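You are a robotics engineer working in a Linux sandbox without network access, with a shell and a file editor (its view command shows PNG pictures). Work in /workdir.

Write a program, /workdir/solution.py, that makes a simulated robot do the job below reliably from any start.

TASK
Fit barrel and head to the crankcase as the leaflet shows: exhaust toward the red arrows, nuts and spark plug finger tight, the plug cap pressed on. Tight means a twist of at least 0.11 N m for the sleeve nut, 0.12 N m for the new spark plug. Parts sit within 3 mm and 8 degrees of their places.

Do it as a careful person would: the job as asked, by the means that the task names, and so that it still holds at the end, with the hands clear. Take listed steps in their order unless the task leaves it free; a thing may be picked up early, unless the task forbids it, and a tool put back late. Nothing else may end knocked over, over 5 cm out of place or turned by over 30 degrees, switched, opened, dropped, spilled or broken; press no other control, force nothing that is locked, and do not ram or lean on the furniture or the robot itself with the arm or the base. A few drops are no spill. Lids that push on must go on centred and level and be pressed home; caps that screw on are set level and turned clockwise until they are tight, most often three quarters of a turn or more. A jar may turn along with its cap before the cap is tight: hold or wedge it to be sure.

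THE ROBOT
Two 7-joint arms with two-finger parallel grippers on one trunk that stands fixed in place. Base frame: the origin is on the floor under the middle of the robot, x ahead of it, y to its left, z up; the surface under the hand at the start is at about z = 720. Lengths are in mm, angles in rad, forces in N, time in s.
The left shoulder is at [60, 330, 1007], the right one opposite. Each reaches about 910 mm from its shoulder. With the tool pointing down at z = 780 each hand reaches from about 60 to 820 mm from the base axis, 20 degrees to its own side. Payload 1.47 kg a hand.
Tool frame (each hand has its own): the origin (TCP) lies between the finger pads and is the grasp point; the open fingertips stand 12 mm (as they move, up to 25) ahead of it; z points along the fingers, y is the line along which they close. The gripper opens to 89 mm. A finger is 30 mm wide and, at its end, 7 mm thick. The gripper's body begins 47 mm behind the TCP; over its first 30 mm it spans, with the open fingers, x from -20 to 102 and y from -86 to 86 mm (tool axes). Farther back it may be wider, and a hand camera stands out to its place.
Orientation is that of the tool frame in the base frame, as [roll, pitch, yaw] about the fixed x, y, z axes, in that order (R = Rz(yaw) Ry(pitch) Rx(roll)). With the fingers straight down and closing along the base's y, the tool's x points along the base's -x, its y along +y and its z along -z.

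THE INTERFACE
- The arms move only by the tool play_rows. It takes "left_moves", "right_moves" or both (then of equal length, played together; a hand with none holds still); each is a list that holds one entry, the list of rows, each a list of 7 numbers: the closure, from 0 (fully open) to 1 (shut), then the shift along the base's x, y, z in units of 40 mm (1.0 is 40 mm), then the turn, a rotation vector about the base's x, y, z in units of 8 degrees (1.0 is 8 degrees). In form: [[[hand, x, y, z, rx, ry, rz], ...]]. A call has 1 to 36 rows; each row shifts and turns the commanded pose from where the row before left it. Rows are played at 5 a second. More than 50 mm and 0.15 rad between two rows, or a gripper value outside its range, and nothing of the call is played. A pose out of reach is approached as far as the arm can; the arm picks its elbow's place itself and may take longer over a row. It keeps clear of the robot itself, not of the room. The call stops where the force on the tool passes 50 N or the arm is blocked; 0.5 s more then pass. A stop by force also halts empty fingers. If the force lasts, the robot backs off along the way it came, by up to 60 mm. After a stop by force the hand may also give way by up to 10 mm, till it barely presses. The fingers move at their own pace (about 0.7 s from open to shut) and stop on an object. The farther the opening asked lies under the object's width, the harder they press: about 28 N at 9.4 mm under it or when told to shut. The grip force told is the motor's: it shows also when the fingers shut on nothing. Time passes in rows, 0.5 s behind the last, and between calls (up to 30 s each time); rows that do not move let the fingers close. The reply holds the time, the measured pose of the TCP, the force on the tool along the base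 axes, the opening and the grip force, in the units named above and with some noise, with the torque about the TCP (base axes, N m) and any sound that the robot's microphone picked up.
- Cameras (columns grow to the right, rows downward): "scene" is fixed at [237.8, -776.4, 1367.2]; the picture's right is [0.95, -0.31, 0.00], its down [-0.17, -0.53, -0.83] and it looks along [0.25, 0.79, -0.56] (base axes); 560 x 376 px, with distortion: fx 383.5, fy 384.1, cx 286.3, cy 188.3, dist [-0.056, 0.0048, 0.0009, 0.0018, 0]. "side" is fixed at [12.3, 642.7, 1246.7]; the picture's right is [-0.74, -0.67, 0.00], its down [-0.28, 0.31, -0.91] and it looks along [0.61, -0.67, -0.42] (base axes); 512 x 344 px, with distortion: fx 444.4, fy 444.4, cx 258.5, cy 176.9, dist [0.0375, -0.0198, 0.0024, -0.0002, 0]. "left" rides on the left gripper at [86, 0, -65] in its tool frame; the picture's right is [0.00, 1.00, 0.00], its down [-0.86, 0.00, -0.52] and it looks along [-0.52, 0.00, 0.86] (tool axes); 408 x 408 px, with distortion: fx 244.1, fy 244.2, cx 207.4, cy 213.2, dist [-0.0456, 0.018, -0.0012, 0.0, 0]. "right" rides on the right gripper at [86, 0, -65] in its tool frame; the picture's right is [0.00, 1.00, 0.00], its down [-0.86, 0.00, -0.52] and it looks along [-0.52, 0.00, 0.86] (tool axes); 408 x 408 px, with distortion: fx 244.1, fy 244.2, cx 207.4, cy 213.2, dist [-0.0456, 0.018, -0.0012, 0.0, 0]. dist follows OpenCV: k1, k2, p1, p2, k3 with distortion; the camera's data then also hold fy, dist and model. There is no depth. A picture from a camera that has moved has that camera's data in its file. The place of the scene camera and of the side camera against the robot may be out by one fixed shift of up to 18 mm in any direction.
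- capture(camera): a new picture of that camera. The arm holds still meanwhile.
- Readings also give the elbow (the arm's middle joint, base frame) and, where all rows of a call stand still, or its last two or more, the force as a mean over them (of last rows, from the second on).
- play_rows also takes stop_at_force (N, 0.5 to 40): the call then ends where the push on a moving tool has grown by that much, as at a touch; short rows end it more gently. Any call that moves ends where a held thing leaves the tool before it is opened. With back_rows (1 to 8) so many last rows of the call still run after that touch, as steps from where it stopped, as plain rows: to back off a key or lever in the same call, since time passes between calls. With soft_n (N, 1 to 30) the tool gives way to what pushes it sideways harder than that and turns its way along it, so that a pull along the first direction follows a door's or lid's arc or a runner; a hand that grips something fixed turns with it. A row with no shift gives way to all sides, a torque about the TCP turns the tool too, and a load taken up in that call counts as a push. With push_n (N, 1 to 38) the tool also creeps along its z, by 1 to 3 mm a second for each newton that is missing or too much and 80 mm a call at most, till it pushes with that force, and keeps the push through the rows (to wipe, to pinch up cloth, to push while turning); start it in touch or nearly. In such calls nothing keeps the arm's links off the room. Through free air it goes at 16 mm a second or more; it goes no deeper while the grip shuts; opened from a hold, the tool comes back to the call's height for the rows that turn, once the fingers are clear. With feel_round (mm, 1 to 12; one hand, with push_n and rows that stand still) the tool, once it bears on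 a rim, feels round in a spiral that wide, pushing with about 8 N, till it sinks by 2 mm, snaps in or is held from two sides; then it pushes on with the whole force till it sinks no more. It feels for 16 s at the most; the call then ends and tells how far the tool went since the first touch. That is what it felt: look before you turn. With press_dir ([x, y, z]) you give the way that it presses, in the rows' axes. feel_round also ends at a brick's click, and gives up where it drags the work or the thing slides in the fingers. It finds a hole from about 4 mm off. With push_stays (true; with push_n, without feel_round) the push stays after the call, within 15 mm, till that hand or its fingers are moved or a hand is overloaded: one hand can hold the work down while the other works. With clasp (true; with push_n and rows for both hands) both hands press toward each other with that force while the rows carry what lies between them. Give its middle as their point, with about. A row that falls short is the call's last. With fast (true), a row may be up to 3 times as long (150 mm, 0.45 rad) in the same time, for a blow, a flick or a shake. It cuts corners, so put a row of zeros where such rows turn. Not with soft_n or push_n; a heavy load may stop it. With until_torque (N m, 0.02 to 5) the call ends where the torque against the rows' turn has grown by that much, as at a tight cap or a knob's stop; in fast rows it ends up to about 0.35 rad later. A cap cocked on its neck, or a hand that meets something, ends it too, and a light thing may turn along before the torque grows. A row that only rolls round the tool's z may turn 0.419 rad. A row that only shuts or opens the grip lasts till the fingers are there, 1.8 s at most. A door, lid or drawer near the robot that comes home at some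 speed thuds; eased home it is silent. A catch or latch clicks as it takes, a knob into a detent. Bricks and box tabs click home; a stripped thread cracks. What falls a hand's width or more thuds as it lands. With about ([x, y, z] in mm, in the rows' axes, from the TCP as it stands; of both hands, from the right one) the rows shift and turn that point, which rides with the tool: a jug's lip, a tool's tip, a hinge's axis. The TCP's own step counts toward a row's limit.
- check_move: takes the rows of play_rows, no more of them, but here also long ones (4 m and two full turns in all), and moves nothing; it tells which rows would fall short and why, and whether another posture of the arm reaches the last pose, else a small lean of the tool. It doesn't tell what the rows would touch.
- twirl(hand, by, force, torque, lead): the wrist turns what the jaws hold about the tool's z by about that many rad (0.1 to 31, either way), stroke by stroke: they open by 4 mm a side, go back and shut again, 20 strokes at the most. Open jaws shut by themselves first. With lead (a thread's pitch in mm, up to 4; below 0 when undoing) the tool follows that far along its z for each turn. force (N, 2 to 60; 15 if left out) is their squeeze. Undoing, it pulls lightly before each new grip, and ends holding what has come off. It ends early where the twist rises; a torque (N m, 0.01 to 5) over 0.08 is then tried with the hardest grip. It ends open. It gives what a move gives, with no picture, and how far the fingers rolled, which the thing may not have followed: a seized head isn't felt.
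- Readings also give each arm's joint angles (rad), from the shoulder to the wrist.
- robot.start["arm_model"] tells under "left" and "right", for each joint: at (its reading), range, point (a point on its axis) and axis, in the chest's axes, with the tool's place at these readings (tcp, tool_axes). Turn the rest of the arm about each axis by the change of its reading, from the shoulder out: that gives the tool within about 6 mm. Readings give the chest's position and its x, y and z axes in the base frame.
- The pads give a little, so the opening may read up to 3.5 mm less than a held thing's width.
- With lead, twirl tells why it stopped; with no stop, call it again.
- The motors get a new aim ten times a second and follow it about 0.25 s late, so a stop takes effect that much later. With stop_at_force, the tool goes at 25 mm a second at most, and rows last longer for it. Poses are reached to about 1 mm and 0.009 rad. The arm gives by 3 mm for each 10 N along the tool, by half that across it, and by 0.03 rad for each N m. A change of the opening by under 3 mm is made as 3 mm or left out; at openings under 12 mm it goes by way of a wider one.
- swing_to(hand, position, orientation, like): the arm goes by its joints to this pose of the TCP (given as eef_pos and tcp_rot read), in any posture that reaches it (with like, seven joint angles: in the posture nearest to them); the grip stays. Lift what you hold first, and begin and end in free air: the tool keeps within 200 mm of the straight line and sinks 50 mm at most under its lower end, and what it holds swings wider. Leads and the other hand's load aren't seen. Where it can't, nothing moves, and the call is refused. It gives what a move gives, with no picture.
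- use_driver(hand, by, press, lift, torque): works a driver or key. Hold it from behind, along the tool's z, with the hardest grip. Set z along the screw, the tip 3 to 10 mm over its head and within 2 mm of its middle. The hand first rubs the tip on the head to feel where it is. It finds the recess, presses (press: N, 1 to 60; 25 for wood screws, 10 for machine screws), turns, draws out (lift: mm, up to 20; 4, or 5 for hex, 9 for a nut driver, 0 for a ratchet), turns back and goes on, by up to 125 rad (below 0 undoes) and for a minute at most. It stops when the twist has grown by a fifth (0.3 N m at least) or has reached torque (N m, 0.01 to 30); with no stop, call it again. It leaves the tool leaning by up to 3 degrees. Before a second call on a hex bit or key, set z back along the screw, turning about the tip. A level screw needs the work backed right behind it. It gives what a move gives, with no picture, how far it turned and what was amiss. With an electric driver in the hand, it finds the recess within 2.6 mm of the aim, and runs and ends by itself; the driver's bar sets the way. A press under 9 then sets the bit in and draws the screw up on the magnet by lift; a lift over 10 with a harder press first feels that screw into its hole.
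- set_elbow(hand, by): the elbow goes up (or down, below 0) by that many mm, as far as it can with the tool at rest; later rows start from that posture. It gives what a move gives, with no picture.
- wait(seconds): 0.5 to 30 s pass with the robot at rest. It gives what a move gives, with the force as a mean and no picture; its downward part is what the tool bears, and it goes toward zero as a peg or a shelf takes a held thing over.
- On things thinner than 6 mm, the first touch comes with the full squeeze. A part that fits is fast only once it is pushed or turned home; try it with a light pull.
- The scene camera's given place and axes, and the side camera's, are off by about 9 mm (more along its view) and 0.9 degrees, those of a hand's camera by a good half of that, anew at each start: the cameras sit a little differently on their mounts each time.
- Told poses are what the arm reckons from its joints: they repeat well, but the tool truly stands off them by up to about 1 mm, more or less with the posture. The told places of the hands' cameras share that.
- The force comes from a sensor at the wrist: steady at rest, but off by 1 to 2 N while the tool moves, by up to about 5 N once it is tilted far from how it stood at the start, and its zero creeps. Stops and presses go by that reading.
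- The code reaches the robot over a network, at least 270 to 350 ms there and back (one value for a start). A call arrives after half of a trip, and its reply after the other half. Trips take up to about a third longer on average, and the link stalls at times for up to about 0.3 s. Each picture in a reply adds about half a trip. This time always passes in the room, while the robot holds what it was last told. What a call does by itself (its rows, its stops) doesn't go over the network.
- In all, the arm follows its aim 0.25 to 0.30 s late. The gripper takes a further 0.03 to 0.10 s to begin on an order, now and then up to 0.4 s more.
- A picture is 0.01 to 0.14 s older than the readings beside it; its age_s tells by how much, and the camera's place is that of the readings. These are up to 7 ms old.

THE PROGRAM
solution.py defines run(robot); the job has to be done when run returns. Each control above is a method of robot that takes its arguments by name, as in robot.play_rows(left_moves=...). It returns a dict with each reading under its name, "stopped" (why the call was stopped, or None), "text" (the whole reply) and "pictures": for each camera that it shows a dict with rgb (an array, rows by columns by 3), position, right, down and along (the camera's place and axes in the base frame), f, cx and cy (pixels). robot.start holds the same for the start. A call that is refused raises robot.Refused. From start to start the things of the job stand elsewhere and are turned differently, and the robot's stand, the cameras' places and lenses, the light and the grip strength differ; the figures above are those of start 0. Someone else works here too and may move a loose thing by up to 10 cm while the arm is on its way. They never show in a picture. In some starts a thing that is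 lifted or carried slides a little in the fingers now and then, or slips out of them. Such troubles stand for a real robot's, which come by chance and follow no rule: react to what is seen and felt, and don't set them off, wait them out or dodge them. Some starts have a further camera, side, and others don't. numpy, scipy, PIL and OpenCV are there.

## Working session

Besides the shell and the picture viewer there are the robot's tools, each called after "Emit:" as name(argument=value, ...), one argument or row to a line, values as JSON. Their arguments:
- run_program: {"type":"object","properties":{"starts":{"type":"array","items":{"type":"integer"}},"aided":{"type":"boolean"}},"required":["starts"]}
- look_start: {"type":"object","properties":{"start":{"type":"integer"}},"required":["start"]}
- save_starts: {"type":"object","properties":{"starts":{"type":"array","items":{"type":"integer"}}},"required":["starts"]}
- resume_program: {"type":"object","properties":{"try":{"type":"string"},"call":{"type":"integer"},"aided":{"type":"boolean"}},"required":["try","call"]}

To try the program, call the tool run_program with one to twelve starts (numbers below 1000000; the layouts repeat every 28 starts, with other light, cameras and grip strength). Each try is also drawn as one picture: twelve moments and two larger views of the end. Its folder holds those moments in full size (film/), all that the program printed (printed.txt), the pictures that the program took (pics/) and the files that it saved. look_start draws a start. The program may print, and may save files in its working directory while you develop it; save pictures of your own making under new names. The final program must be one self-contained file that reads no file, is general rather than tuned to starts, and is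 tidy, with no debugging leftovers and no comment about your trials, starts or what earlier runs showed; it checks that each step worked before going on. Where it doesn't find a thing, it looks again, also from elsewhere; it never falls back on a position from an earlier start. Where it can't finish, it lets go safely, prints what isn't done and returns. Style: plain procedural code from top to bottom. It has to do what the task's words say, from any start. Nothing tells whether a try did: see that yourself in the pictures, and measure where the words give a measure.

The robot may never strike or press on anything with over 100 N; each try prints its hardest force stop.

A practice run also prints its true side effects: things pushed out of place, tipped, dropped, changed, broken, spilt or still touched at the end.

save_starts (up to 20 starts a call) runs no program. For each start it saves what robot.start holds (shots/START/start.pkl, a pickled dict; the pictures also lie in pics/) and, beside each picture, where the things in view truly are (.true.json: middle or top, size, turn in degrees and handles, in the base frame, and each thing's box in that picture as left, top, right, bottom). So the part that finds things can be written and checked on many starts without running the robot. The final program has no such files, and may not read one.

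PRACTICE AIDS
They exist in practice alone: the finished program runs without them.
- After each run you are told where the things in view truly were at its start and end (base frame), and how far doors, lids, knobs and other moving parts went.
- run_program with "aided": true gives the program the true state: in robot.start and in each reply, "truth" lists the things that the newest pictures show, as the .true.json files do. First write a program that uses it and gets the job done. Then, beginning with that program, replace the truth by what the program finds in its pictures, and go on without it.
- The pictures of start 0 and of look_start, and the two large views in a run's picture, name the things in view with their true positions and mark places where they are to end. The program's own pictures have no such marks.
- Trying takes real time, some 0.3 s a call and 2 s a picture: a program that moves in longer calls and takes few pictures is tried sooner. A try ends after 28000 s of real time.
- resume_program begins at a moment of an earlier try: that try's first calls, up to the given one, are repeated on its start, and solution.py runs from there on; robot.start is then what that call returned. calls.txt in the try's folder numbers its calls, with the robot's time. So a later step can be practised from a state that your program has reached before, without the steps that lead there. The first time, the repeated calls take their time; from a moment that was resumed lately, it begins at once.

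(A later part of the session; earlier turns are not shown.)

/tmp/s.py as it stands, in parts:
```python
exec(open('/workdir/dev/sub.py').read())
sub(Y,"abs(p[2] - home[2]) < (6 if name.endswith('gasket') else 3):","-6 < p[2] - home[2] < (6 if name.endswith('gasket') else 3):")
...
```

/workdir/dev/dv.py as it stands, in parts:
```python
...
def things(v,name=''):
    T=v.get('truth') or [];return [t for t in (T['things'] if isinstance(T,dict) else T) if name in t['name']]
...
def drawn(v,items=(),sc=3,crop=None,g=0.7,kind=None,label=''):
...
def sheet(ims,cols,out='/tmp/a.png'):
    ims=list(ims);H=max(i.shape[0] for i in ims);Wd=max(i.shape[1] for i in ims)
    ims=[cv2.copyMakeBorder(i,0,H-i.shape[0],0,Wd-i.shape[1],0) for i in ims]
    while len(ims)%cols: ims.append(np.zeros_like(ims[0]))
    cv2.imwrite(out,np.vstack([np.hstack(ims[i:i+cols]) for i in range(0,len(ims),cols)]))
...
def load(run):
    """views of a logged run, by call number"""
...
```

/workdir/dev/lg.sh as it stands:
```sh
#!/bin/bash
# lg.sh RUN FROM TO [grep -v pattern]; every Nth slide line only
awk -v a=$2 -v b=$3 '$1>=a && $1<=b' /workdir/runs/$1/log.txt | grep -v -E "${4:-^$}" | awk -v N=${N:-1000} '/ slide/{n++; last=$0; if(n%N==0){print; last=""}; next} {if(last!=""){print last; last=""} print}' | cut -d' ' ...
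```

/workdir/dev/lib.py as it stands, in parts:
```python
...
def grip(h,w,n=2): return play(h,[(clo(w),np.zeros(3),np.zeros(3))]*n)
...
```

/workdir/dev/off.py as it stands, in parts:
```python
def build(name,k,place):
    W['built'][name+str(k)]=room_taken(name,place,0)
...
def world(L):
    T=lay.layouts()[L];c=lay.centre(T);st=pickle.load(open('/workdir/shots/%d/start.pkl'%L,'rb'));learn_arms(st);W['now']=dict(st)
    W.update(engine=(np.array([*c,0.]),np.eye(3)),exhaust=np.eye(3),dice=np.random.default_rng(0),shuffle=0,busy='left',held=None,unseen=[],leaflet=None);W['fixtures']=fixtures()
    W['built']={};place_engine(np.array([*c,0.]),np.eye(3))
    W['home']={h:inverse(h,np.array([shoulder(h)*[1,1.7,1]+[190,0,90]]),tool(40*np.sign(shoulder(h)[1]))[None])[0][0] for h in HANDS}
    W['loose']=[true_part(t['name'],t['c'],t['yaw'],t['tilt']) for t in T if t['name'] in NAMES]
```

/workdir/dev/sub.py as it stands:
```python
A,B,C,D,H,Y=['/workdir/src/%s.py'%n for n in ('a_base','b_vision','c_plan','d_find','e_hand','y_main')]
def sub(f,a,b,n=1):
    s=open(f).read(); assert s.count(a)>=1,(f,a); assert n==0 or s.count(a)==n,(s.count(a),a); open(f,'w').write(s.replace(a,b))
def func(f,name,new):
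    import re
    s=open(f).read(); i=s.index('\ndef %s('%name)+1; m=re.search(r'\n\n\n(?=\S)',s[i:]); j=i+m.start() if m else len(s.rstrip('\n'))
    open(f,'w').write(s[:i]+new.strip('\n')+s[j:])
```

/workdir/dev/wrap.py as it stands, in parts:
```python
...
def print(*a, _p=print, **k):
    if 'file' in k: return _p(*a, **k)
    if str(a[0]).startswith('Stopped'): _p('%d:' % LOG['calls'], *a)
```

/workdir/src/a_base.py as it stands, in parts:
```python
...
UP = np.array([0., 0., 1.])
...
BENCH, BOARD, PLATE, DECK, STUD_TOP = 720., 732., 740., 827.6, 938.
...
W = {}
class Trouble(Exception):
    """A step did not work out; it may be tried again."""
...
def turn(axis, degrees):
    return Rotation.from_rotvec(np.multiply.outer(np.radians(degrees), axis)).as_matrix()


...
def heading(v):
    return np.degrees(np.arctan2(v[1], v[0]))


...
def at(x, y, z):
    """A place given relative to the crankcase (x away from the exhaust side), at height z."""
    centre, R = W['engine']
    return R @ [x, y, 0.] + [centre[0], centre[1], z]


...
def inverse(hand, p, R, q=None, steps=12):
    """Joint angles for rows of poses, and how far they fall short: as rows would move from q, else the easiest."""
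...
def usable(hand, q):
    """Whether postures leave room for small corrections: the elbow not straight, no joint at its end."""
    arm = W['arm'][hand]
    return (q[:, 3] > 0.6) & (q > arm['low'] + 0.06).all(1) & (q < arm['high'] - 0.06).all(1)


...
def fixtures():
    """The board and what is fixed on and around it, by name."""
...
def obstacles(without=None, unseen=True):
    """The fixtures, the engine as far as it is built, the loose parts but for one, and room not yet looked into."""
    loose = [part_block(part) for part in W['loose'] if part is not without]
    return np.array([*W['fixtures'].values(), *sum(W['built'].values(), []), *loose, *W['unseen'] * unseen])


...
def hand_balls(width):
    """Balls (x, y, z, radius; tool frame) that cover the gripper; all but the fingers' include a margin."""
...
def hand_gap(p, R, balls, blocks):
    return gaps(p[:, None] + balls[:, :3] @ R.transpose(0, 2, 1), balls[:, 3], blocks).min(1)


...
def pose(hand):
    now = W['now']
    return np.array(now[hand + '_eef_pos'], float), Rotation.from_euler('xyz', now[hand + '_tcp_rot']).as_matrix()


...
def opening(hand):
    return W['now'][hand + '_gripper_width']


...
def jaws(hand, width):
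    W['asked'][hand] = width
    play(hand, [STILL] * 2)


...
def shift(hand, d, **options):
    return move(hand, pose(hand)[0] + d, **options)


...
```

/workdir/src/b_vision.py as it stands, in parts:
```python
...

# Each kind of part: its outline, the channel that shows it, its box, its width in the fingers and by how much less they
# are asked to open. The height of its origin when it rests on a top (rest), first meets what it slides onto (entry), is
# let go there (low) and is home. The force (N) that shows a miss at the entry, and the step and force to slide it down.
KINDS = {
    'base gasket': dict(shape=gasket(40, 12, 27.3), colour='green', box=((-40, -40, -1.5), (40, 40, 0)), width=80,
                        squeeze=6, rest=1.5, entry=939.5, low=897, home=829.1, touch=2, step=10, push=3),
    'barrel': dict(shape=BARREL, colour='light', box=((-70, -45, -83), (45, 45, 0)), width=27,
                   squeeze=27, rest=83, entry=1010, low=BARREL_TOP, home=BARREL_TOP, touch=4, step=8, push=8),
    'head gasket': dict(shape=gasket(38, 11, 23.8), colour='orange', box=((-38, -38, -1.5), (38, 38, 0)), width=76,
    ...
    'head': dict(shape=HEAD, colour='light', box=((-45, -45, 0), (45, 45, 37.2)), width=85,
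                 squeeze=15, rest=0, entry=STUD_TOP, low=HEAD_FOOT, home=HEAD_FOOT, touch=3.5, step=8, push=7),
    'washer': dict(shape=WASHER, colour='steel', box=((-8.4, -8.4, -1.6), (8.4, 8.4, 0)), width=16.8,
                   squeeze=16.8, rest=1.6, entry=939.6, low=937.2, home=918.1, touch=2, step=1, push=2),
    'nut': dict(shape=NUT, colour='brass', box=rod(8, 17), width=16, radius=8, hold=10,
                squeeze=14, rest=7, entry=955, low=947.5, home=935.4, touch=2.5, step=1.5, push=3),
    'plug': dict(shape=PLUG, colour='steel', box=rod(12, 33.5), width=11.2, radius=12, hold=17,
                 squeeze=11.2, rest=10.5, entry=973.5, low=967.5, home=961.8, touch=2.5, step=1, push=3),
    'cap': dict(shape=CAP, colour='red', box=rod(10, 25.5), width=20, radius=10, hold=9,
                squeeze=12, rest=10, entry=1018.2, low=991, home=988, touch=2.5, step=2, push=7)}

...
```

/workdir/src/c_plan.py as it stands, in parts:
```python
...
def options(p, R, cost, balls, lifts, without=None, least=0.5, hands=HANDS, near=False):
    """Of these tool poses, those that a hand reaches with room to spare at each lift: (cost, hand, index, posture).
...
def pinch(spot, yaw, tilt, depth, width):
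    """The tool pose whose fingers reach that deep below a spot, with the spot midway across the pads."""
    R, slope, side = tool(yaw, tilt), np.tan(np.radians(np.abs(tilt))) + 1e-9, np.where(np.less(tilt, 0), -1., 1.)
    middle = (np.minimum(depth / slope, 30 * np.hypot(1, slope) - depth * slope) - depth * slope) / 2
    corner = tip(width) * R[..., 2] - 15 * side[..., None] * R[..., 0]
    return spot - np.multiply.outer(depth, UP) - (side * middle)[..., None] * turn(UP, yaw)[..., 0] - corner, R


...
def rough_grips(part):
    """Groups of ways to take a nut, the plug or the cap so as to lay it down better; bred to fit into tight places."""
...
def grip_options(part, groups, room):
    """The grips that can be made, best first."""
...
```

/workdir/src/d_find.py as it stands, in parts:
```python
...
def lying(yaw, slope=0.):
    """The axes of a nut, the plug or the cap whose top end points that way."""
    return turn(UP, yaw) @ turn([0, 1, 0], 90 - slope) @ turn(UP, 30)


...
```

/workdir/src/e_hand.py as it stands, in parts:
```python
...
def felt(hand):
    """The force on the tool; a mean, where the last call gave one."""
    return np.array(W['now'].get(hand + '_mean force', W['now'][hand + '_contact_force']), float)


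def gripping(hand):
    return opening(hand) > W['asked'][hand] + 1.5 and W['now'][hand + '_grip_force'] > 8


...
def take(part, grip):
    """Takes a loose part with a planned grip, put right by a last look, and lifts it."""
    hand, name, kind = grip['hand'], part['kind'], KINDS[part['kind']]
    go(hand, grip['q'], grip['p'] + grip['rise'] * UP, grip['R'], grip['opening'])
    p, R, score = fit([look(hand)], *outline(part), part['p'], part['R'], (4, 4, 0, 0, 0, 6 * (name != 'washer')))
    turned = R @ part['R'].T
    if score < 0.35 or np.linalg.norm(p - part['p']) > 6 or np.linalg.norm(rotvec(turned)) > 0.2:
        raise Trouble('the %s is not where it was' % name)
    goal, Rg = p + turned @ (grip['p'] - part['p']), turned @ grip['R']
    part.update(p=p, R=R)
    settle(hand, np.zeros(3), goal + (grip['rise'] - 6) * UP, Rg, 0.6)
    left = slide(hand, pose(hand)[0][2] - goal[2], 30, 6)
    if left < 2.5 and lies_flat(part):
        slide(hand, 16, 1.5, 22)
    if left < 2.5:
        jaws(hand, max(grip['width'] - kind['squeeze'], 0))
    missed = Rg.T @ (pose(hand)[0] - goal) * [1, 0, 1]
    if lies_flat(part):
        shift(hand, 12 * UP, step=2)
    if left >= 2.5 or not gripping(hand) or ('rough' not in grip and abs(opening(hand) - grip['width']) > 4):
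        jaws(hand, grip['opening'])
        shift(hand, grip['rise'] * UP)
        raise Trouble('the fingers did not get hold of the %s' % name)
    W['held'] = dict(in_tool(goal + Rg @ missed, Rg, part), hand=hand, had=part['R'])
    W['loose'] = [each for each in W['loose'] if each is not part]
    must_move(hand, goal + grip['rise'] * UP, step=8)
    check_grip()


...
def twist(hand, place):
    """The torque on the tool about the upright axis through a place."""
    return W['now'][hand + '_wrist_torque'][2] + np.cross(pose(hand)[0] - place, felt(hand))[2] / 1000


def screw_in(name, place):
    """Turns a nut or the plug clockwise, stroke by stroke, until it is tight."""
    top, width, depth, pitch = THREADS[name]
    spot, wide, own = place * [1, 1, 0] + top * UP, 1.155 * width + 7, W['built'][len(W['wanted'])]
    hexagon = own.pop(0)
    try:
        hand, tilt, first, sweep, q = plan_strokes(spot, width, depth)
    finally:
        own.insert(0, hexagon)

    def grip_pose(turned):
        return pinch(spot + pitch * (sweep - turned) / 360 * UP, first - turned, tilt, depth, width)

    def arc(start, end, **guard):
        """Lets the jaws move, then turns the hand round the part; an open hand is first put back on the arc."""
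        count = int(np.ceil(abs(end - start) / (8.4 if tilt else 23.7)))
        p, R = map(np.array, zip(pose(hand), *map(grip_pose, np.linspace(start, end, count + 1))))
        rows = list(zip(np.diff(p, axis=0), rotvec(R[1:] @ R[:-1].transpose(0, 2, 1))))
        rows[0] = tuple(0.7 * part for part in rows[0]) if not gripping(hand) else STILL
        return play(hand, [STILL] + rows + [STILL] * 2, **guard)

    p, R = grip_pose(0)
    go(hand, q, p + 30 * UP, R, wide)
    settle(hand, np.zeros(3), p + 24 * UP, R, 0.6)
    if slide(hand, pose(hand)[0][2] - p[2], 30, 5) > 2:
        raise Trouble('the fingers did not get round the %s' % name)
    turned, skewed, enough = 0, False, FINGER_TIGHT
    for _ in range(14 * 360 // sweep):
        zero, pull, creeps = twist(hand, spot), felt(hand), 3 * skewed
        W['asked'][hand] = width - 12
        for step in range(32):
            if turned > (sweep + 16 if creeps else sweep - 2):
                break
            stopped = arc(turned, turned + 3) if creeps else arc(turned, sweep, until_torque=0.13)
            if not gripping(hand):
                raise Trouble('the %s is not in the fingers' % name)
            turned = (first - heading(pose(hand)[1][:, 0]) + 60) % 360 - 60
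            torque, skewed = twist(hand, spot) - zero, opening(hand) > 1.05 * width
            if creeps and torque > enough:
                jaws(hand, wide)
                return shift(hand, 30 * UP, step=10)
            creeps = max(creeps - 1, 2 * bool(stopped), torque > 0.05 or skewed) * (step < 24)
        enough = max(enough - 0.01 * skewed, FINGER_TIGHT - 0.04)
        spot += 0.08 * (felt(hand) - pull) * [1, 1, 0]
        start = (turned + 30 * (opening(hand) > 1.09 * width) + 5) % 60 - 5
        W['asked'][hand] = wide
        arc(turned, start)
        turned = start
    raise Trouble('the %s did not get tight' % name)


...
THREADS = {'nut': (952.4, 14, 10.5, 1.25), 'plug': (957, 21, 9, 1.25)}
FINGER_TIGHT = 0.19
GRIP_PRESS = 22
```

```bash
cd /workdir; cat > /tmp/e1.py <<'EOF'
exec(open('/workdir/dev/sub.py').read())
s=open(H).read()
i=s.index("    turned, skewed, enough = 0, False, FINGER_TIGHT"); j=s.index("        spot += 0.08")
s=s[:i]+'''    turned, skewed = 0, False
    for _ in range(14 * 360 // sweep):
        zero, pull, creeps, flat = twist(hand, spot), felt(hand), 3 * skewed, False
        for step in range(32):
            if turned > (sweep + 16 if creeps else sweep - 2):
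                break
            W['asked'][hand] = width - 12
            stopped = arc(turned, turned + 3) if creeps else arc(turned, sweep, until_torque=0.13)
            if not gripping(hand):
                raise Trouble('the %s is not in the fingers' % name)
            turned = (first - heading(pose(hand)[1][:, 0]) + 60) % 360 - 60
            torque, span = twist(hand, spot), opening(hand) / width
            prised, flat, skewed = flat and span > 1.07, flat or span < 1.035, span > 1.05
            if prised or creeps and torque - zero > FINGER_TIGHT + 0.02:
                jaws(hand, wide)
                zero, flat = twist(hand, spot), False
                if prised or torque - zero > FINGER_TIGHT:
                    return shift(hand, 30 * UP, step=10)
            creeps = max(creeps - 1, 2 * bool(stopped), skewed or creeps > 0 and torque - zero > 0.1) * (step < 24)
'''+s[j:]
s=s.replace("start = (turned + 30 * (opening(hand) > 1.09 * width) + 5) % 60 - 5","start = (turned + 30 * (span > 1.09) + 5) % 60 - 5")
s=s.replace("FINGER_TIGHT = 0.19","FINGER_TIGHT = 0.17")
s=s.replace('''"""Turns a nut or the plug clockwise, stroke by stroke, until it is tight."""''','''"""Turns a nut or the plug clockwise, stroke by stroke, until it is tight.

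    As the torque's zero drifts, tight means that the reading falls by enough when the jaws let go, or that the
    hexagon's corners prise the jaws open, which takes more still."""''')
s=s.replace("jaws(hand, max(grip['width'] - kind['squeeze'], 0))","jaws(hand, kind['shut'])")
open(H,'w').write(s)
s=open(B).read()
for a,b in (("squeeze=6, rest=1.5, entry=939.5, low=897","shut=74, rest=1.5, entry=939.5, low=897"),("squeeze=27","shut=0"),("squeeze=6,","shut=70,"),("squeeze=15","shut=70"),("squeeze=16.8","shut=0"),("squeeze=14","shut=2"),("squeeze=11.2","shut=0"),("squeeze=12","shut=8")):
    assert s.count(a)==1,a; s=s.replace(a,b)
s=s.replace("""its width in the fingers and by how much less they
# are asked to open. The""","""its width in the fingers and the opening asked of
# them (shut). The""")
open(B,'w').write(s)
EOF
python /tmp/e1.py; grep -n squeeze src/*.py dev/mock.py dev/t_*.py; grep -n -E "TROUBLE|DONE|load |HEARD" runs/031_start93/log.txt | tail -32 | cut -c1-170
```

```text
338:282 448 DONE washer cpu 18
352:294 467 load washer [561.9 -235.5 767.5] tilt 0 by [-0.1 0.1 0.1] [-0.1 0.1 0] 0.97 1.00 TRUE [1.1 -0.5 -1.5] 0
358:299 473 load washer [466.4 -48.1 953.5] tilt 0 by [0 0 0] [0 0 0] 0.57 0.67 TRUE [1.6 0.1 -0.5] 0
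377:316 504 DONE washer cpu 20
390:327 521 load washer [562.4 -333.5 767.4] tilt 0 by [-0.1 0.3 0.3] [0 -0.1 0] 1.00 1.00 TRUE [0.6 -2.5 -0.4] 0
396:332 528 load washer [467 -102.7 953.8] tilt 0 by [0 0.1 -0.1] [-0.2 0.2 0] 0.73 0.80 TRUE [1 0.7 -0.8] 0
417:351 554 DONE washer cpu 21
440:367 583 load nut [450.1 -424.7 763.1] tilt 90 by [-0.4 0 0] [0.1 -0.2 0.1] 0.67 0.97 TRUE [0.9 0.7 -0.1] 90
446:372 592 load nut [520 -49.4 969.3] tilt 1 by [0 0 -0.4] [-0.1 0 0] 0.76 0.82 TRUE [1 -0.6 -1.3] 1
463:387 614 load nut [519.7 -47.3 943.9] tilt 1 by [0.3 0 -0.2] [0 -0.1 0] 0.77 0.80 TRUE [0.3 -0.7 -0.9] 0
513:430 730 DONE nut cpu 23
550:460 784 load nut [381.8 -173.8 763.8] tilt 90 by [0.4 -0.2 0] [0 -0.1 0] 0.68 0.88 TRUE [-0.8 -0.2 -0.8] 90
557:466 794 load nut [520.5 -103.3 969.7] tilt 0 by [-0.1 0 0] [0 0 0] 0.74 0.81 TRUE [-0.5 -0.7 -0.7] 0
575:482 818 load nut [520.1 -101.8 944.1] tilt 1 by [-0.1 -0.1 -0.2] [0 0.1 0] 0.80 0.83 TRUE [-0.1 -0.2 -1.1] 0
632:532 953 DONE nut cpu 25
664:557 1006 TROUBLE the fingers did not get hold of the nut take
667:559 1009 TROUBLE no free way for the right arm travel<look_at<survey<recover
668:559 1009 TROUBLE no free way for the right arm travel<look_at<survey<recover
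669:559 1009 TROUBLE no free way for the right arm travel<park<look_at<survey
707:590 1075 load nut [383.4 -292 763.1] tilt 90 by [0 0.1 0] [0 0 -0.1] 0.97 1.00 TRUE [-0.4 -1 -0.1] 90
714:596 1088 load nut [466.5 -48.7 968.4] tilt 0 by [0 0 -0.1] [0 0 0] 0.82 0.89 TRUE [0.5 -1.3 -1.4] 0
727:607 1105 load nut [466 -47.7 944.3] tilt 1 by [-0.1 0 -0.3] [0 0 0] 0.83 0.86 TRUE [0 -0.3 -1.3] 0
787:660 1243 DONE nut cpu 47
810:677 1284 TROUBLE no free way for the right arm travel<take
857:717 1363 TROUBLE the fingers did not get hold of the nut take
890:744 1418 TROUBLE no free way for the right arm travel<take
920:768 1469 TROUBLE no free way for the right arm travel<take
970:811 1549 TROUBLE the fingers did not get hold of the nut take
972:812 1550 TROUBLE no free way for the right arm travel<look_at<survey<recover
1021:855 1631 TROUBLE the fingers did not get hold of the nut take
1063:891 1706 TROUBLE the fingers did not get hold of the nut take
1064:891 1706 TROUBLE the nut could not be fitted run
```

```bash
cd /workdir; cat dev/off.py dev/t_plan.py dev/t_rough.py; cat dev/mock.py | head -60
```

```text
def build(name,k,place):
    W['built'][name+str(k)]=room_taken(name,place,0)
NAMES={'cylinder barrel':'barrel','finned head':'head','sleeve nut':'nut','new spark plug':'plug','plug cap':'cap','washer':'washer','base gasket':'base gasket','head gasket':'head gasket'}
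def true_part(name,c,yaw,tilt):
    k=NAMES[name];p=np.array(c,float);R=turn(UP,yaw+90)
    if k=='barrel': p=p+R@[12.3,0,0];p[2]+=41.7
    elif k=='head': p[2]-=19
    elif k=='washer': p[2]+=.6
    elif 'gasket' in k: p[2]+=.5
    else:
        R=turn(UP,yaw+(0 if k=='plug' else 90))@turn([0,1,0],tilt)@turn(UP,30)
        if tilt==90 and k=='plug': p[2]+=.5
    return dict(kind=k,p=p,R=R)
def world(L):
    T=lay.layouts()[L];c=lay.centre(T);st=pickle.load(open('/workdir/shots/%d/start.pkl'%L,'rb'));learn_arms(st);W['now']=dict(st)
    W.update(engine=(np.array([*c,0.]),np.eye(3)),exhaust=np.eye(3),dice=np.random.default_rng(0),shuffle=0,busy='left',held=None,unseen=[],leaflet=None);W['fixtures']=fixtures()
    W['built']={};place_engine(np.array([*c,0.]),np.eye(3))
    W['home']={h:inverse(h,np.array([shoulder(h)*[1,1.7,1]+[190,0,90]]),tool(40*np.sign(shoulder(h)[1]))[None])[0][0] for h in HANDS}
    W['loose']=[true_part(t['name'],t['c'],t['yaw'],t['tilt']) for t in T if t['name'] in NAMES]
exec(open('/workdir/dev/dv.py').read())
import sys;sys.path.insert(0,'/workdir/dev');import lay
exec(open('/workdir/dev/off.py').read())
for L in map(int,sys.argv[1:]):
    world(L);t=time.time();out=[]
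    for n,name in enumerate(['base gasket','barrel','head gasket','head']+['washer']*4+['nut']*4+['plug','cap']):
        c=[p for p in W['loose'] if p['kind']==name]
        if not c: out.append(name+':?');build(name,n%4,at(*STUDS[n%4]) if name in('washer','nut') else at(0,0,0));continue
        part=c[0];place=at(*STUDS[n%4]) if name in('washer','nut') else at(0,0,0);s=name[:6]
        for flip in ((0,1) if 'radius' in KINDS[name] else (0,)):
            if flip: part['R']=part['R']@turn([1,0,0],180)
            g=plan_fitting(part,place);tag=''
            if g is None:
                try: g=plan_shifting(part,place);tag='S'
                except Trouble: pass
            s+=' FAIL%s'%np.round(part['p'][:2]-at(0,0,0)[:2]) if g is None else ' %s%s%d/%.0f'%(tag,g['hand'][0],round(np.degrees(np.arccos(np.clip(-g['R'][2,2],-1,1)))),g['cost'])
        W['loose']=[p for p in W['loose'] if p is not part]
        if name in('nut','plug'):
            try: r=plan_strokes(np.r_[place[:2],952.4 if name=='nut' else 957],*((14,10.5) if name=='nut' else (21,9)));s+=' [%s%d,%d]'%(r[0][0],r[1],r[3])
            except Trouble: s+=' [FAIL]'
        build(name,n%4,place);out+=[s] if 'FAIL' in s or any(int(x.split('/')[1])>8 for x in s.split() if '/' in x) else []
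    print(L,'%.0fs'%(time.time()-t),'; '.join(out))
exec(open('/workdir/dev/dv.py').read())
import sys;sys.path.insert(0,'/workdir/dev');import lay
L=lay.layouts()
def go(*a): raise Trouble('more')
for s in sorted(map(int,os.listdir('/workdir/shots'))):
  for side in (0,1):
    st=pickle.load(open('/workdir/shots/%d/start.pkl'%s,'rb'));W['now']=st;learn_arms(st)
    if not side: st['pictures'].pop('side',0)
    try: print(s,int(np.linalg.norm(spot_engine()[0][:2]-lay.centre(L[s%28]))),end=' | ')
    except Trouble as e: print(s,e,end=' | ')
"""kinematic stand-in for the robot: moves as told, pictures are blank"""
import numpy as np,pickle
class Mock:
    class Refused(Exception): pass
    def __init__(s,G,start):
        s.G=G;s.start=pickle.load(open('/workdir/shots/%d/start.pkl'%start,'rb'));s.r=dict(s.start);s.r['stopped']=None;s.r['text']='';s.n=0
    def put(s,h,q,p,R):
        s.r=dict(s.r);s.r[h+'_joint angles']=q.tolist();s.r[h+'_eef_pos']=p.tolist();s.r[h+'_tcp_rot']=s.G['Rotation'].from_matrix(R).as_euler('xyz').tolist();s.r['clock']+=2
    def swing_to(s,hand,position,orientation,like):
        G=s.G;p=np.array(position);R=G['Rotation'].from_euler('xyz',orientation).as_matrix();q,e=G['inverse'](hand,p[None],R[None],np.array(like),30)
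        if e[0]>2: raise s.Refused('reach')
        s.put(hand,q[0],p,R);return s.r
    def play_rows(s,left_moves=None,right_moves=None,**k):
        G=s.G;h='left' if left_moves else 'right';rows=np.array((left_moves or right_moves)[0]);p,R=G['pose'](h);q=G['joints'](h)
        for r in rows:
            roll=np.linalg.norm(np.cross(r[4:],R[:,2]))<.02
            if np.linalg.norm(r[1:4])>1.25 or np.radians(8*np.linalg.norm(r[4:]))>(.419 if roll else .15): raise s.Refused('row too long')
            p=p+40*r[1:4];R=G['Rotation'].from_rotvec(np.radians(8*r[4:])).as_matrix()@R;q,e=G['inverse'](h,p[None],R[None],q,30);q=q[0]
            if e[0]>2: print('mock: short by',e[0])
        s.put(h,q,p,R);s.r[h+'_gripper_width']=max(88.8*(1-rows[-1,0]),s.width(h));s.r[h+'_grip_force']=25*(s.width(h)>88.8*(1-rows[-1,0]));return s.r
    def width(s,h): return 0
    def wait(s,seconds): return s.r
    def capture(s,camera): return dict(s.r,pictures={camera:s.start['pictures'][camera]})
```

```bash
cd /workdir; W=150 dev/lg.sh 031_start93 532 560; cat > /tmp/t1.py <<'EOF'
exec(open('/workdir/dev/dv.py').read())
import sys;sys.path.insert(0,'/workdir/dev');import lay
exec(open('/workdir/dev/off.py').read())
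for L in range(28):
    world(L)
    for p in W['loose']:
        if 'radius' in KINDS[p['kind']] and (p['p'][2]<738 or abs(p['R'][2,2])>0.15):
            print(L,p['kind'],np.round(p['p']-at(0,0,0)),np.round(p['R'][:,2],2),'engine',np.round(at(0,0,0)[:2]))
EOF
python /tmp/t1.py
```

```text
532 look l look_at<shows_in_place 
532 fit brass 1 [520.5 -102.3 936.9] by [0 0.2 1.5] [0 0 -7.9] 0.70 shows_in_place
532 fit brass 1 [520.5 -102 936.9] by [0 0.5 1.5] [0 0 -16.6] 0.53 shows_in_place
532 fit brass 1 [520.5 -102.3 936.9] by [0 0.2 1.5] [0 0 11.6] 0.68 shows_in_place
532 fit brass 1 [520.5 -102.3 936.9] by [0 0.2 -5.5] [0 0 -8.1] 0.67 shows_in_place
532 fit brass 1 [520.5 -102 936.9] by [0 0.5 -5.5] [0 0 -16.2] 0.55 shows_in_place
532 fit brass 1 [520.5 -102.3 936.9] by [0 0.2 -5.5] [0 0 11.5] 0.68 shows_in_place
532 DONE nut cpu 25
533 l [435.3 -87.7 1063.5] [0.2 0 -0.3] 0.02 w88.7/0 travel<park 
534 l [492.6 388.6 1083.9] [0.3 0 -0.1] 0.05 w88.7/0 travel<park 
535 l [249.4 561.1 1097.5] [0.4 -0.1 0] 0.03 w88.7/0 travel<park 
536 r [556.9 -425.6 1068.5] [1.3 -0.6 0.3] -0.06 w23.5/0 travel<look_at 
537 r [588.4 87 975.9] [0.5 0.6 -0.5] -0.10 w23.5/0 travel<look_at 
538 r [610.5 56.5 788.9] [0.2 0.6 -0.4] -0.07 w23.5/0 travel<look_at 
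539 r [610.2 56.9 788.8] [0.4 0.7 -0.5] -0.10 w88.7/0 jaws<look_at 
540 look r look_at<examine_rod 
541 r [504.2 66.4 996.2] [0.4 0.7 -0.6] -0.10 w88.7/0 travel<look_at 
542 r [575.6 -213.7 1079.8] [2.1 0.4 -0.1] 0.13 w88.7/0 travel<look_at 
543 r [622 -197.6 870.4] [1.9 1.1 -0.4] 0.07 w88.7/0 travel<look_at 
544 r [621.3 -197 815.1] [2 1.3 -0.3] 0.06 w88.7/0 travel<look_at 
545 look r look_at<examine_rod 
545 fit brass 2 [639.4 -73.3 726.2] by [0.1 0 -0.8] [-2 4.7 -0.6] 0.92 fit_rod
545 fit brass 2 [639.6 -75.7 729.5] by [1.2 -3.3 -6.5] [-7.2 8.6 6.7] 0.71 fit_rod
545 fit brass 2 [639.4 -73.3 726.5] by [1 -0.8 -9.5] [21.2 12.6 -2.1] 0.88 fit_rod
545 fit brass 2 [639.2 -73.5 729.9] by [0.9 -1.1 -7.1] [-7 -4.1 4.2] 0.49 fit_rod
545 fit brass 2 [639.4 -73.4 727] by [0 0 0] [0 0 0] 0.83 fit_rod
546 r [621.1 -197.2 815.3] [2 1.2 -0.4] 0.07 w46.7/0 jaws<take 
547 r [545 -327.2 847.5] [1.8 1.4 -0.9] 0.11 w46.7/0 travel<take 
548 r [635.7 -84.8 804.7] [2.2 1.2 -0.7] 0.18 w46.7/0 travel<take 
549 r [636 -85.7 773] [2.2 1.1 -0.5] 0.18 w46.7/0 travel<take 
550 look r take 
550 fit brass 1 [639.2 -73.8 727] by [-0.1 -0.4 0] [0 0 0] 0.80 take
551 r [635.5 -86.1 767] [2.3 1.3 -0.4] 0.18 w46.7/0 settle<take 
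554 r [636.3 -86.5 750.5] [-0.1 -0.4 6.2] 0.15 w47.3/1 slide<take 
555 r [635.4 -84.6 753.2] [-2.3 0.3 9.9] 0.32 w24.1/2 jaws<take 
556 r [635.2 -84.8 753.2] [2.2 1.3 -0.5] 0.17 w46.4/0 jaws<take 
557 r [634.8 -86.1 770.1] [2.2 1.5 -0.6] 0.16 w46.4/0 take 
557 TROUBLE the fingers did not get hold of the nut take
558 r [635 -86.5 770.6] [2.2 1.4 -0.6] 0.16 w46.4/0 get_clear<recover 
559 r [634.6 -86.2 810.6] [2.4 1.6 -0.7] 0.16 w46.4/0 travel<look_at 
559 TROUBLE no free way for the right arm travel<look_at<survey<recover
559 TROUBLE no free way for the right arm travel<look_at<survey<recover
559 TROUBLE no free way for the right arm travel<park<look_at<survey
560 r [636 -110.5 831.9] [2.7 1.4 -0.6] 0.22 w46.4/0 travel<look_at 
1 nut [153. -21. 737.] [-0.  0. -1.] engine [393. 325.]
1 plug [ 143. -254.  735.] [ 0.95 -0.13  0.28] engine [393. 325.]
3 nut [164.  -4. 727.] [-0.12  0.99  0.  ] engine [693. -25.]
4 nut [ 145. -212.  734.] [ 0.    0.89 -0.45] engine [693.  25.]
9 nut [147.   1. 727.] [-0.26  0.97  0.  ] engine [493. -75.]
10 nut [141.  57. 736.] [-0.01  0.81 -0.59] engine [593. -25.]
11 plug [-104.  -12.  744.] [-0.63 -0.73 -0.28] engine [643. -25.]
14 nut [ 153. -106.  727.] [0.37 0.93 0.  ] engine [543.  75.]
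14 plug [  68. -401.  732.] [-0.02 -1.    0.  ] engine [543.  75.]
16 nut [ 146. -255.  734.] [0.   0.9  0.44] engine [493.  25.]
21 nut [142. -68. 736.] [ 0.03  0.81 -0.59] engine [493.  25.]
25 nut [  59. -399.  727.] [-0.97  0.26  0.  ] engine [493.  25.]
```

```bash
cd /workdir; grep -E "fit brass 1.*take|slide<take|jaws<take|TROUBLE" runs/031_start93/log.txt | awk '$1>660' | cut -d' ' -f1,3- | cut -c1-110; cat > /tmp/t2.py <<'EOF'
exec(open('/workdir/dev/dv.py').read())
V=load('031_start93')
ims=[]
for c,v in V.items():
    if v['where'].startswith('take') and c>540 and c not in range(580,595):
        t=min(things(v,'sleeve nut'),key=lambda t:t['centre'][2]);p,R=v['tool']
        print(c,t['centre'],t.get('yaw',t.get('turn')),t['tilt'],'tool yaw %.0f'%heading(R[:,0]),'z',R[:,2],'y',R[:,1],v['width'])
        ims.append(drawn(v,sc=1,label=str(c)))
sheet(ims,3)
EOF
python /tmp/t2.py
```

```text
676 . r [595.9 -213.4 766.7] [2.5 0.5 0.2] 0.31 w44.1/0 jaws<take 
677 TROUBLE no free way for the right arm travel<take
701 . r [596.2 -214.4 766.9] [2.4 0.6 0.2] 0.30 w44.1/0 jaws<take 
710 fit brass 1 [634.9 -65.2 727] by [-1.5 0.5 0] [0 0 0.3] 0.89 take
712 . r [631.4 -54.3 767.3] [0.6 0.3 -0.1] -0.06 w44.1/0 slide<take 
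713 . r [631.1 -53.8 751.4] [-0.8 -0.2 2.8] -0.05 w44.1/0 slide<take 
714 . r [631.5 -53.7 751.4] [-1 -0.1 6.3] -0.06 w44.4/0 slide<take 
715 . r [632.6 -53.4 754.1] [-2.3 -0.9 10.3] -0.11 w22.0/2 jaws<take 
716 . r [632.5 -53.4 754.1] [0.3 0.1 0] -0.03 w44.4/0 jaws<take 
717 TROUBLE the fingers did not get hold of the nut take
744 . r [607.9 -207.8 788.3] [2 1.1 -0.5] 0.09 w44.4/0 jaws<take 
744 TROUBLE no free way for the right arm travel<take
768 . r [608.6 -207.4 788.6] [2.1 0.9 -0.6] 0.14 w44.1/0 jaws<take 
768 TROUBLE no free way for the right arm travel<take
794 . r [584.6 -170.8 780.9] [2.3 -0.2 0] 0.15 w40.0/0 jaws<take 
799 fit brass 1 [637.3 -76.4 727] by [0.4 1.3 0] [0 0 0.9] 0.96 take
803 . r [634.5 -88.7 768.7] [2.5 0.5 -0.4] 0.31 w40.0/0 slide<take 
804 . r [635 -89.2 751.2] [2.1 0.5 0.6] 0.32 w39.7/0 slide<take 
805 . r [635 -89.2 751.2] [1.8 0.5 2.1] 0.31 w39.7/0 slide<take 
806 . r [635.4 -89.4 751] [1.7 0.3 3.4] 0.30 w39.7/0 slide<take 
807 . r [635.4 -89.4 751] [1.7 0.3 3.4] 0.29 w39.7/0 slide<take 
808 . r [635.5 -89.5 750.9] [0.9 -0.6 5.4] 0.28 w40.0/1 slide<take 
809 . r [636.6 -88.8 753.5] [0.9 -0.2 8] 0.33 w17.7/1 jaws<take 
810 . r [636.5 -89 753.5] [2.5 0.7 -0.2] 0.29 w40.0/0 jaws<take 
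811 TROUBLE the fingers did not get hold of the nut take
812 TROUBLE no free way for the right arm travel<look_at<survey<recover
838 . r [596.1 -221.9 767.9] [2.6 0.2 -0.4] 0.34 w42.9/0 jaws<take 
849 fit brass 1 [635.5 -75.4 730.1] by [0.4 -2.9 0] [0 0 3.4] 0.80 take
851 . r [630.8 -63.8 770.6] [0.4 0.2 -0.5] -0.03 w42.9/0 slide<take 
852 . r [630.8 -64.2 752.8] [0.5 -0.1 -0.4] -0.03 w42.9/0 slide<take 
853 . r [632.6 -63.3 755.6] [2.6 0.4 1.7] 0.00 w20.3/1 jaws<take 
854 . r [632.7 -63.3 755.7] [0.6 -0.1 -0.4] -0.01 w43.2/0 jaws<take 
855 TROUBLE the fingers did not get hold of the nut take
881 . l [250.3 560.4 1096.9] [0.5 0.1 -0.1] 0.03 w32.8/0 jaws<take 
885 fit brass 1 [637.5 -80 727.4] by [0.3 1 0] [0 0 -1.3] 0.76 take
887 . l [631.9 -56.7 772.6] [0.2 0.2 0.2] 0.00 w32.8/0 slide<take 
888 . l [632.3 -57 753.9] [0.3 0.4 1] 0.00 w32.8/0 slide<take 
889 . l [635.2 -56 756.5] [2.5 0.6 2.4] 0.07 w10.4/1 jaws<take 
890 . l [635.3 -56 756.5] [0.5 0.2 0.2] 0.00 w32.5/0 jaws<take 
891 TROUBLE the fingers did not get hold of the nut take
891 TROUBLE the nut could not be fitted run
550 [640.0, -74.0, 727.0] 15.0 90 tool yaw 30 z [ 0.46  0.74 -0.5 ] y [ 0.76 -0.62 -0.22] 46.7
710 [636.0, -67.0, 727.0] 0.0 90 tool yaw -23 z [ 0.53 -0.65 -0.55] y [-0.65 -0.72  0.23] 44.1
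799 [638.0, -78.0, 727.0] 0.0 90 tool yaw 34 z [ 0.34  0.79 -0.5 ] y [ 0.81 -0.52 -0.26] 40.0
849 [636.0, -77.0, 727.0] 0.0 90 tool yaw -27 z [ 0.45 -0.75 -0.49] y [-0.75 -0.61  0.26] 42.9
885 [637.0, -79.0, 727.0] 2.0 90 tool yaw -55 z [ 0.25 -0.85 -0.47] y [-0.92 -0.35  0.14] 32.8
```

```bash
cd /workdir; cat > /tmp/t3.py <<'EOF'
exec(open('/workdir/dev/dv.py').read())
import sys;sys.path.insert(0,'/workdir/dev');import lay
exec(open('/workdir/dev/off.py').read())
S=pickle.load(open(sorted(glob.glob('/workdir/runs/031_start93/cp/*.pkl'))[-1],'rb'));print('leaflet',S['leaflet'][0]-S['engine'][0],heading(S['leaflet'][1][:,0]))
def built():
    for n,name in enumerate(['base gasket','barrel','head gasket','head']): build(name,n,at(0,0,0))
    W['loose']=[p for p in W['loose'] if 'radius' in KINDS[p['kind']]]
def show(part):
    t=time.time();g=grip_options(part,rough_grips(part),0.3)
    if not g: return 'none'
    g=g[0];sk=(heading(g['R'][:,1])-heading(part['R'][:,2]))%180
    return 'cost %.1f %s width %.0f sk %.0f tilt %.0f'%(g['cost'],g['hand'][0],g['width'],sk,np.degrees(np.arccos(-g['R'][2,2])))
if sys.argv[1]=='a':
  for L in (1,3,4,9,10,11,14,16,21,25):
    world(L);built()
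    for p in W['loose']:
        if (p['p'][2]<738 or abs(p['R'][2,2])>0.15): print(L,p['kind'],np.round(p['p']-at(0,0,0)),show(p))
else:
  world(9);built();part=[p for p in W['loose'] if p['p'][2]<730][0]
  for y in range(-280,200,40):
    part.update(p=at(143.5,y,727),R=lying(90));print(y,show(part))
  for x in (150,156,162,170):
    part.update(p=at(x,0,727),R=lying(90));print('x',x,show(part))
EOF
(python /tmp/t3.py a > /tmp/o1 &  python /tmp/t3.py b > /tmp/o2; wait); cat /tmp/o1 /tmp/o2
```

```text
leaflet [178.93 110.2    0.  ] 0.0464971258523234
1 nut [153. -21. 737.] cost 5.0 l width 16 sk 55 tilt 60
1 plug [ 143. -254.  735.] cost 5.1 r width 24 sk 92 tilt 42
3 nut [164.  -4. 727.] none
4 nut [ 145. -212.  734.] cost 2.7 r width 38 sk 1 tilt 37
9 nut [147.   1. 727.] none
10 nut [141.  57. 736.] cost 9.6 r width 33 sk 152 tilt 59
11 plug [-104.  -12.  744.] cost 2.7 l width 24 sk 91 tilt 46
14 nut [ 153. -106.  727.] cost 7.3 r width 37 sk 30 tilt 20
14 plug [  68. -401.  732.] cost 4.4 r width 24 sk 90 tilt 37
16 nut [ 146. -255.  734.] cost 3.4 l width 37 sk 165 tilt 43
21 nut [142. -68. 736.] cost 4.4 l width 31 sk 45 tilt 38
25 nut [  59. -399.  727.] cost 5.9 r width 37 sk 15 tilt 22
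leaflet [178.93 110.2    0.  ] 0.0464971258523234
-280 cost 6.7 r width 34 sk 1 tilt 19
-240 cost 6.5 r width 34 sk 1 tilt 20
-200 cost 6.9 r width 34 sk 179 tilt 18
-160 cost 6.6 r width 34 sk 0 tilt 18
-120 cost 6.6 r width 34 sk 1 tilt 19
-80 cost 8.6 r width 34 sk 179 tilt 14
-40 none
0 none
40 none
80 cost 15.0 l width 37 sk 167 tilt 56
120 cost 11.4 l width 34 sk 5 tilt 53
160 cost 10.4 r width 34 sk 175 tilt 55
x 150 none
x 156 none
x 162 none
x 170 none
```

```bash
cd /workdir; cat > /tmp/t4.py <<'EOF'
exec(open('/workdir/dev/dv.py').read())
import sys;sys.path.insert(0,'/workdir/dev');import lay
exec(open('/workdir/dev/off.py').read())
def built():
    for n,name in enumerate(['base gasket','barrel','head gasket','head']): build(name,n,at(0,0,0))
    W['loose']=[p for p in W['loose'] if 'radius' in KINDS[p['kind']]]
for L in (9,3,10,21,1):
  world(L);built();W['leaflet']=(at(179,110,0),np.eye(3));W['fixtures']=fixtures()
  part=[p for p in W['loose'] if p['p'][2]<738 and p['kind']=='nut'][0]
  x,y,_=part['p']-at(0,0,0);way=at(0,-130,0)-at(0,y,0)
  G=np.array([(side+skew,tilt,back,out,lean) for side in (90,-90) for skew in range(-30,31,10) for tilt in range(0,66,8) for back in (30,40) for out in (0,4) for lean in (-16,-8,0,8,16)],float)
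  yaw,tilt,back,out,lean=G.T
  spot=np.array([at(max(x,146)+o,y+b,BENCH+8) for o,b in zip(out,back)])
  p,R=pinch(spot,yaw,tilt,4,0)
  roll=turn([0,1,0],lean);p,R=spot+np.einsum('nij,nj->ni',roll,p-spot),roll@R
  balls=hand_balls(0);blocks=obstacles(part)
  gap=np.min([hand_gap(p+s*way,R,balls,blocks) for s in np.linspace(0,1,8)],0)
  k=np.flatnonzero(gap>0.5);print(L,len(k))
  o=options(p[k],R[k],np.abs(lean[k])/8+np.abs(np.abs(yaw[k])-90)/10+back[k]/20+out[k]/4,balls,[0,8,24])
  for c,h,i,q in o[:4]+[e for e in o if yaw[k[e[2]]]*yaw[k[o[0][2]]]<0][:3]:
      e=inverse(h,p[k[i]][None]+way,R[k[i]][None],q,30);print('   %.1f'%c,h,G[k[i]],'gap %.1f'%gap[k[i]],'short %.1f'%e[1][0],usable(h,e[0]))
EOF
python /tmp/t4.py
```

```text
9 31
   8.1 right [70. 56. 30.  4.  0.] gap 1.3 short 0.0 [ True]
   9.5 right [ 80.  56.  30.   4. -16.] gap 0.9 short 0.0 [ True]
   10.3 right [ 80.  56.  40.   4. -16.] gap 0.9 short 0.0 [ True]
3 10
10 16
21 111
   5.7 right [ 90.  24.  40.   0. -16.] gap 1.1 short 0.0 [ True]
   6.1 right [ 90.  24.  30.   0. -16.] gap 1.1 short 0.0 [ True]
   6.8 left [80. 32. 40.  0. -8.] gap 1.9 short 15.3 [False]
   6.9 right [80. 32. 30.  0. -8.] gap 1.9 short 0.0 [ True]
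1 44
   6.4 left [-70.  56.  30.   0.   0.] gap 1.2 short 0.0 [ True]
   6.8 left [-70.  56.  40.   0.   0.] gap 1.2 short 0.0 [ True]
   7.6 right [70. 40. 40.  0. -8.] gap 2.7 short 0.0 [ True]
   8.7 right [ 80.  40.  40.   0. -16.] gap 2.2 short 0.0 [ True]
   7.6 right [70. 40. 40.  0. -8.] gap 2.7 short 0.0 [ True]
   8.7 right [ 80.  40.  40.   0. -16.] gap 2.2 short 0.0 [ True]
```

```bash
cd /workdir; cat > /tmp/t4.py <<'EOF'
exec(open('/workdir/dev/dv.py').read())
import sys;sys.path.insert(0,'/workdir/dev');import lay
exec(open('/workdir/dev/off.py').read())
def built():
    for n,name in enumerate(['base gasket','barrel','head gasket','head']): build(name,n,at(0,0,0))
    W['loose']=[p for p in W['loose'] if 'radius' in KINDS[p['kind']]]
for L in map(int,sys.argv[1:]):
  world(L);built();W['leaflet']=(at(179,110,0),np.eye(3));W['fixtures']=fixtures()
  part=[p for p in W['loose'] if p['p'][2]<738 and p['kind']=='nut'][0]
  x,y,_=part['p']-at(0,0,0)
  for sign in (-1,1):
    way=at(0,sign*130,0)-at(0,y,0)
    G=np.array([(side+skew,tilt,back,out,lean) for side in (90,-90) for skew in range(-40,41,10) for tilt in range(0,70,6) for back in (30,) for out in (0,3,6) for lean in range(-24,17,4)],float)
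    yaw,tilt,back,out,lean=G.T
    spot=np.array([at(max(x,146)+o,y-sign*b,BENCH+9) for o,b in zip(out,back)])
    p,R=pinch(spot,yaw,tilt,4,0)
    roll=turn([0,1,0],lean);p,R=spot+np.einsum('nij,nj->ni',roll,p-spot),roll@R
    balls=hand_balls(0);blocks=obstacles(part);f=balls[:,3]==0
    gf=np.min([hand_gap(p+s*way,R,balls[f],blocks) for s in (0,1)],0)
    gb=np.min([hand_gap(p+s*way,R,balls[~f],blocks) for s in np.linspace(0,1,6)],0)
    k=np.flatnonzero((gf>0.5)&(gb>0));print(L,sign,len(k))
    o=options(p[k],R[k],np.abs(lean[k])/16+np.abs(np.abs(yaw[k])-90)/20+out[k]/4,balls,[0,8,24])
    for c,h,i,q in o[:4]+[e for e in o if yaw[k[e[2]]]*yaw[k[o[0][2]]]<0][:2]:
      e=inverse(h,p[k[i]][None]+way,R[k[i]][None],q,30);print('   %.1f'%c,h,G[k[i]],'gap %.1f %.1f'%(gf[k[i]],gb[k[i]]),'short %.1f'%e[1][0],usable(h,e[0]))
EOF
(python /tmp/t4.py 9 10 > /tmp/o1 &  python /tmp/t4.py 3 > /tmp/o2; wait); cat /tmp/o1 /tmp/o2
```

```text
9 -1 127
   4.3 right [70. 54. 30.  0.  0.] gap 1.2 4.9 short 0.0 [ True]
   5.1 right [70. 60. 30.  0.  4.] gap 1.0 3.3 short 0.0 [ True]
   5.6 right [70. 54. 30.  3.  0.] gap 1.3 5.4 short 0.0 [ True]
   5.7 right [70. 60. 30.  6.  0.] gap 3.4 7.4 short 0.0 [ True]
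   6.1 left [-80.  60.  30.   3.  -8.] gap 1.2 2.8 short 0.0 [ True]
9 1 104
   4.5 right [70. 48. 30.  0.  0.] gap 2.4 1.1 short 0.0 [ True]
   4.7 right [100.  48.  30.   0. -24.] gap 0.6 2.6 short 0.0 [ True]
   4.7 left [-70.  54.  30.   0.   0.] gap 1.2 5.5 short 0.0 [ True]
   4.9 right [80. 42. 30.  0. -8.] gap 1.5 2.7 short 0.0 [ True]
   4.7 left [-70.  54.  30.   0.   0.] gap 1.2 5.5 short 0.0 [ True]
   6.1 left [-70.  48.  30.   3.  -4.] gap 1.3 3.2 short 0.0 [ True]
10 -1 28
10 1 209
   4.1 left [-90.  24.  30.   0. -20.] gap 1.2 7.8 short 0.0 [ True]
   4.5 left [-80.  30.  30.   0. -16.] gap 1.1 10.1 short 0.0 [ True]
   4.7 left [-70.  36.  30.   0.  -8.] gap 2.2 10.5 short 0.0 [ True]
   4.8 left [-90.  30.  30.   0. -20.] gap 0.5 10.3 short 0.0 [ True]
3 -1 58
3 1 26
```

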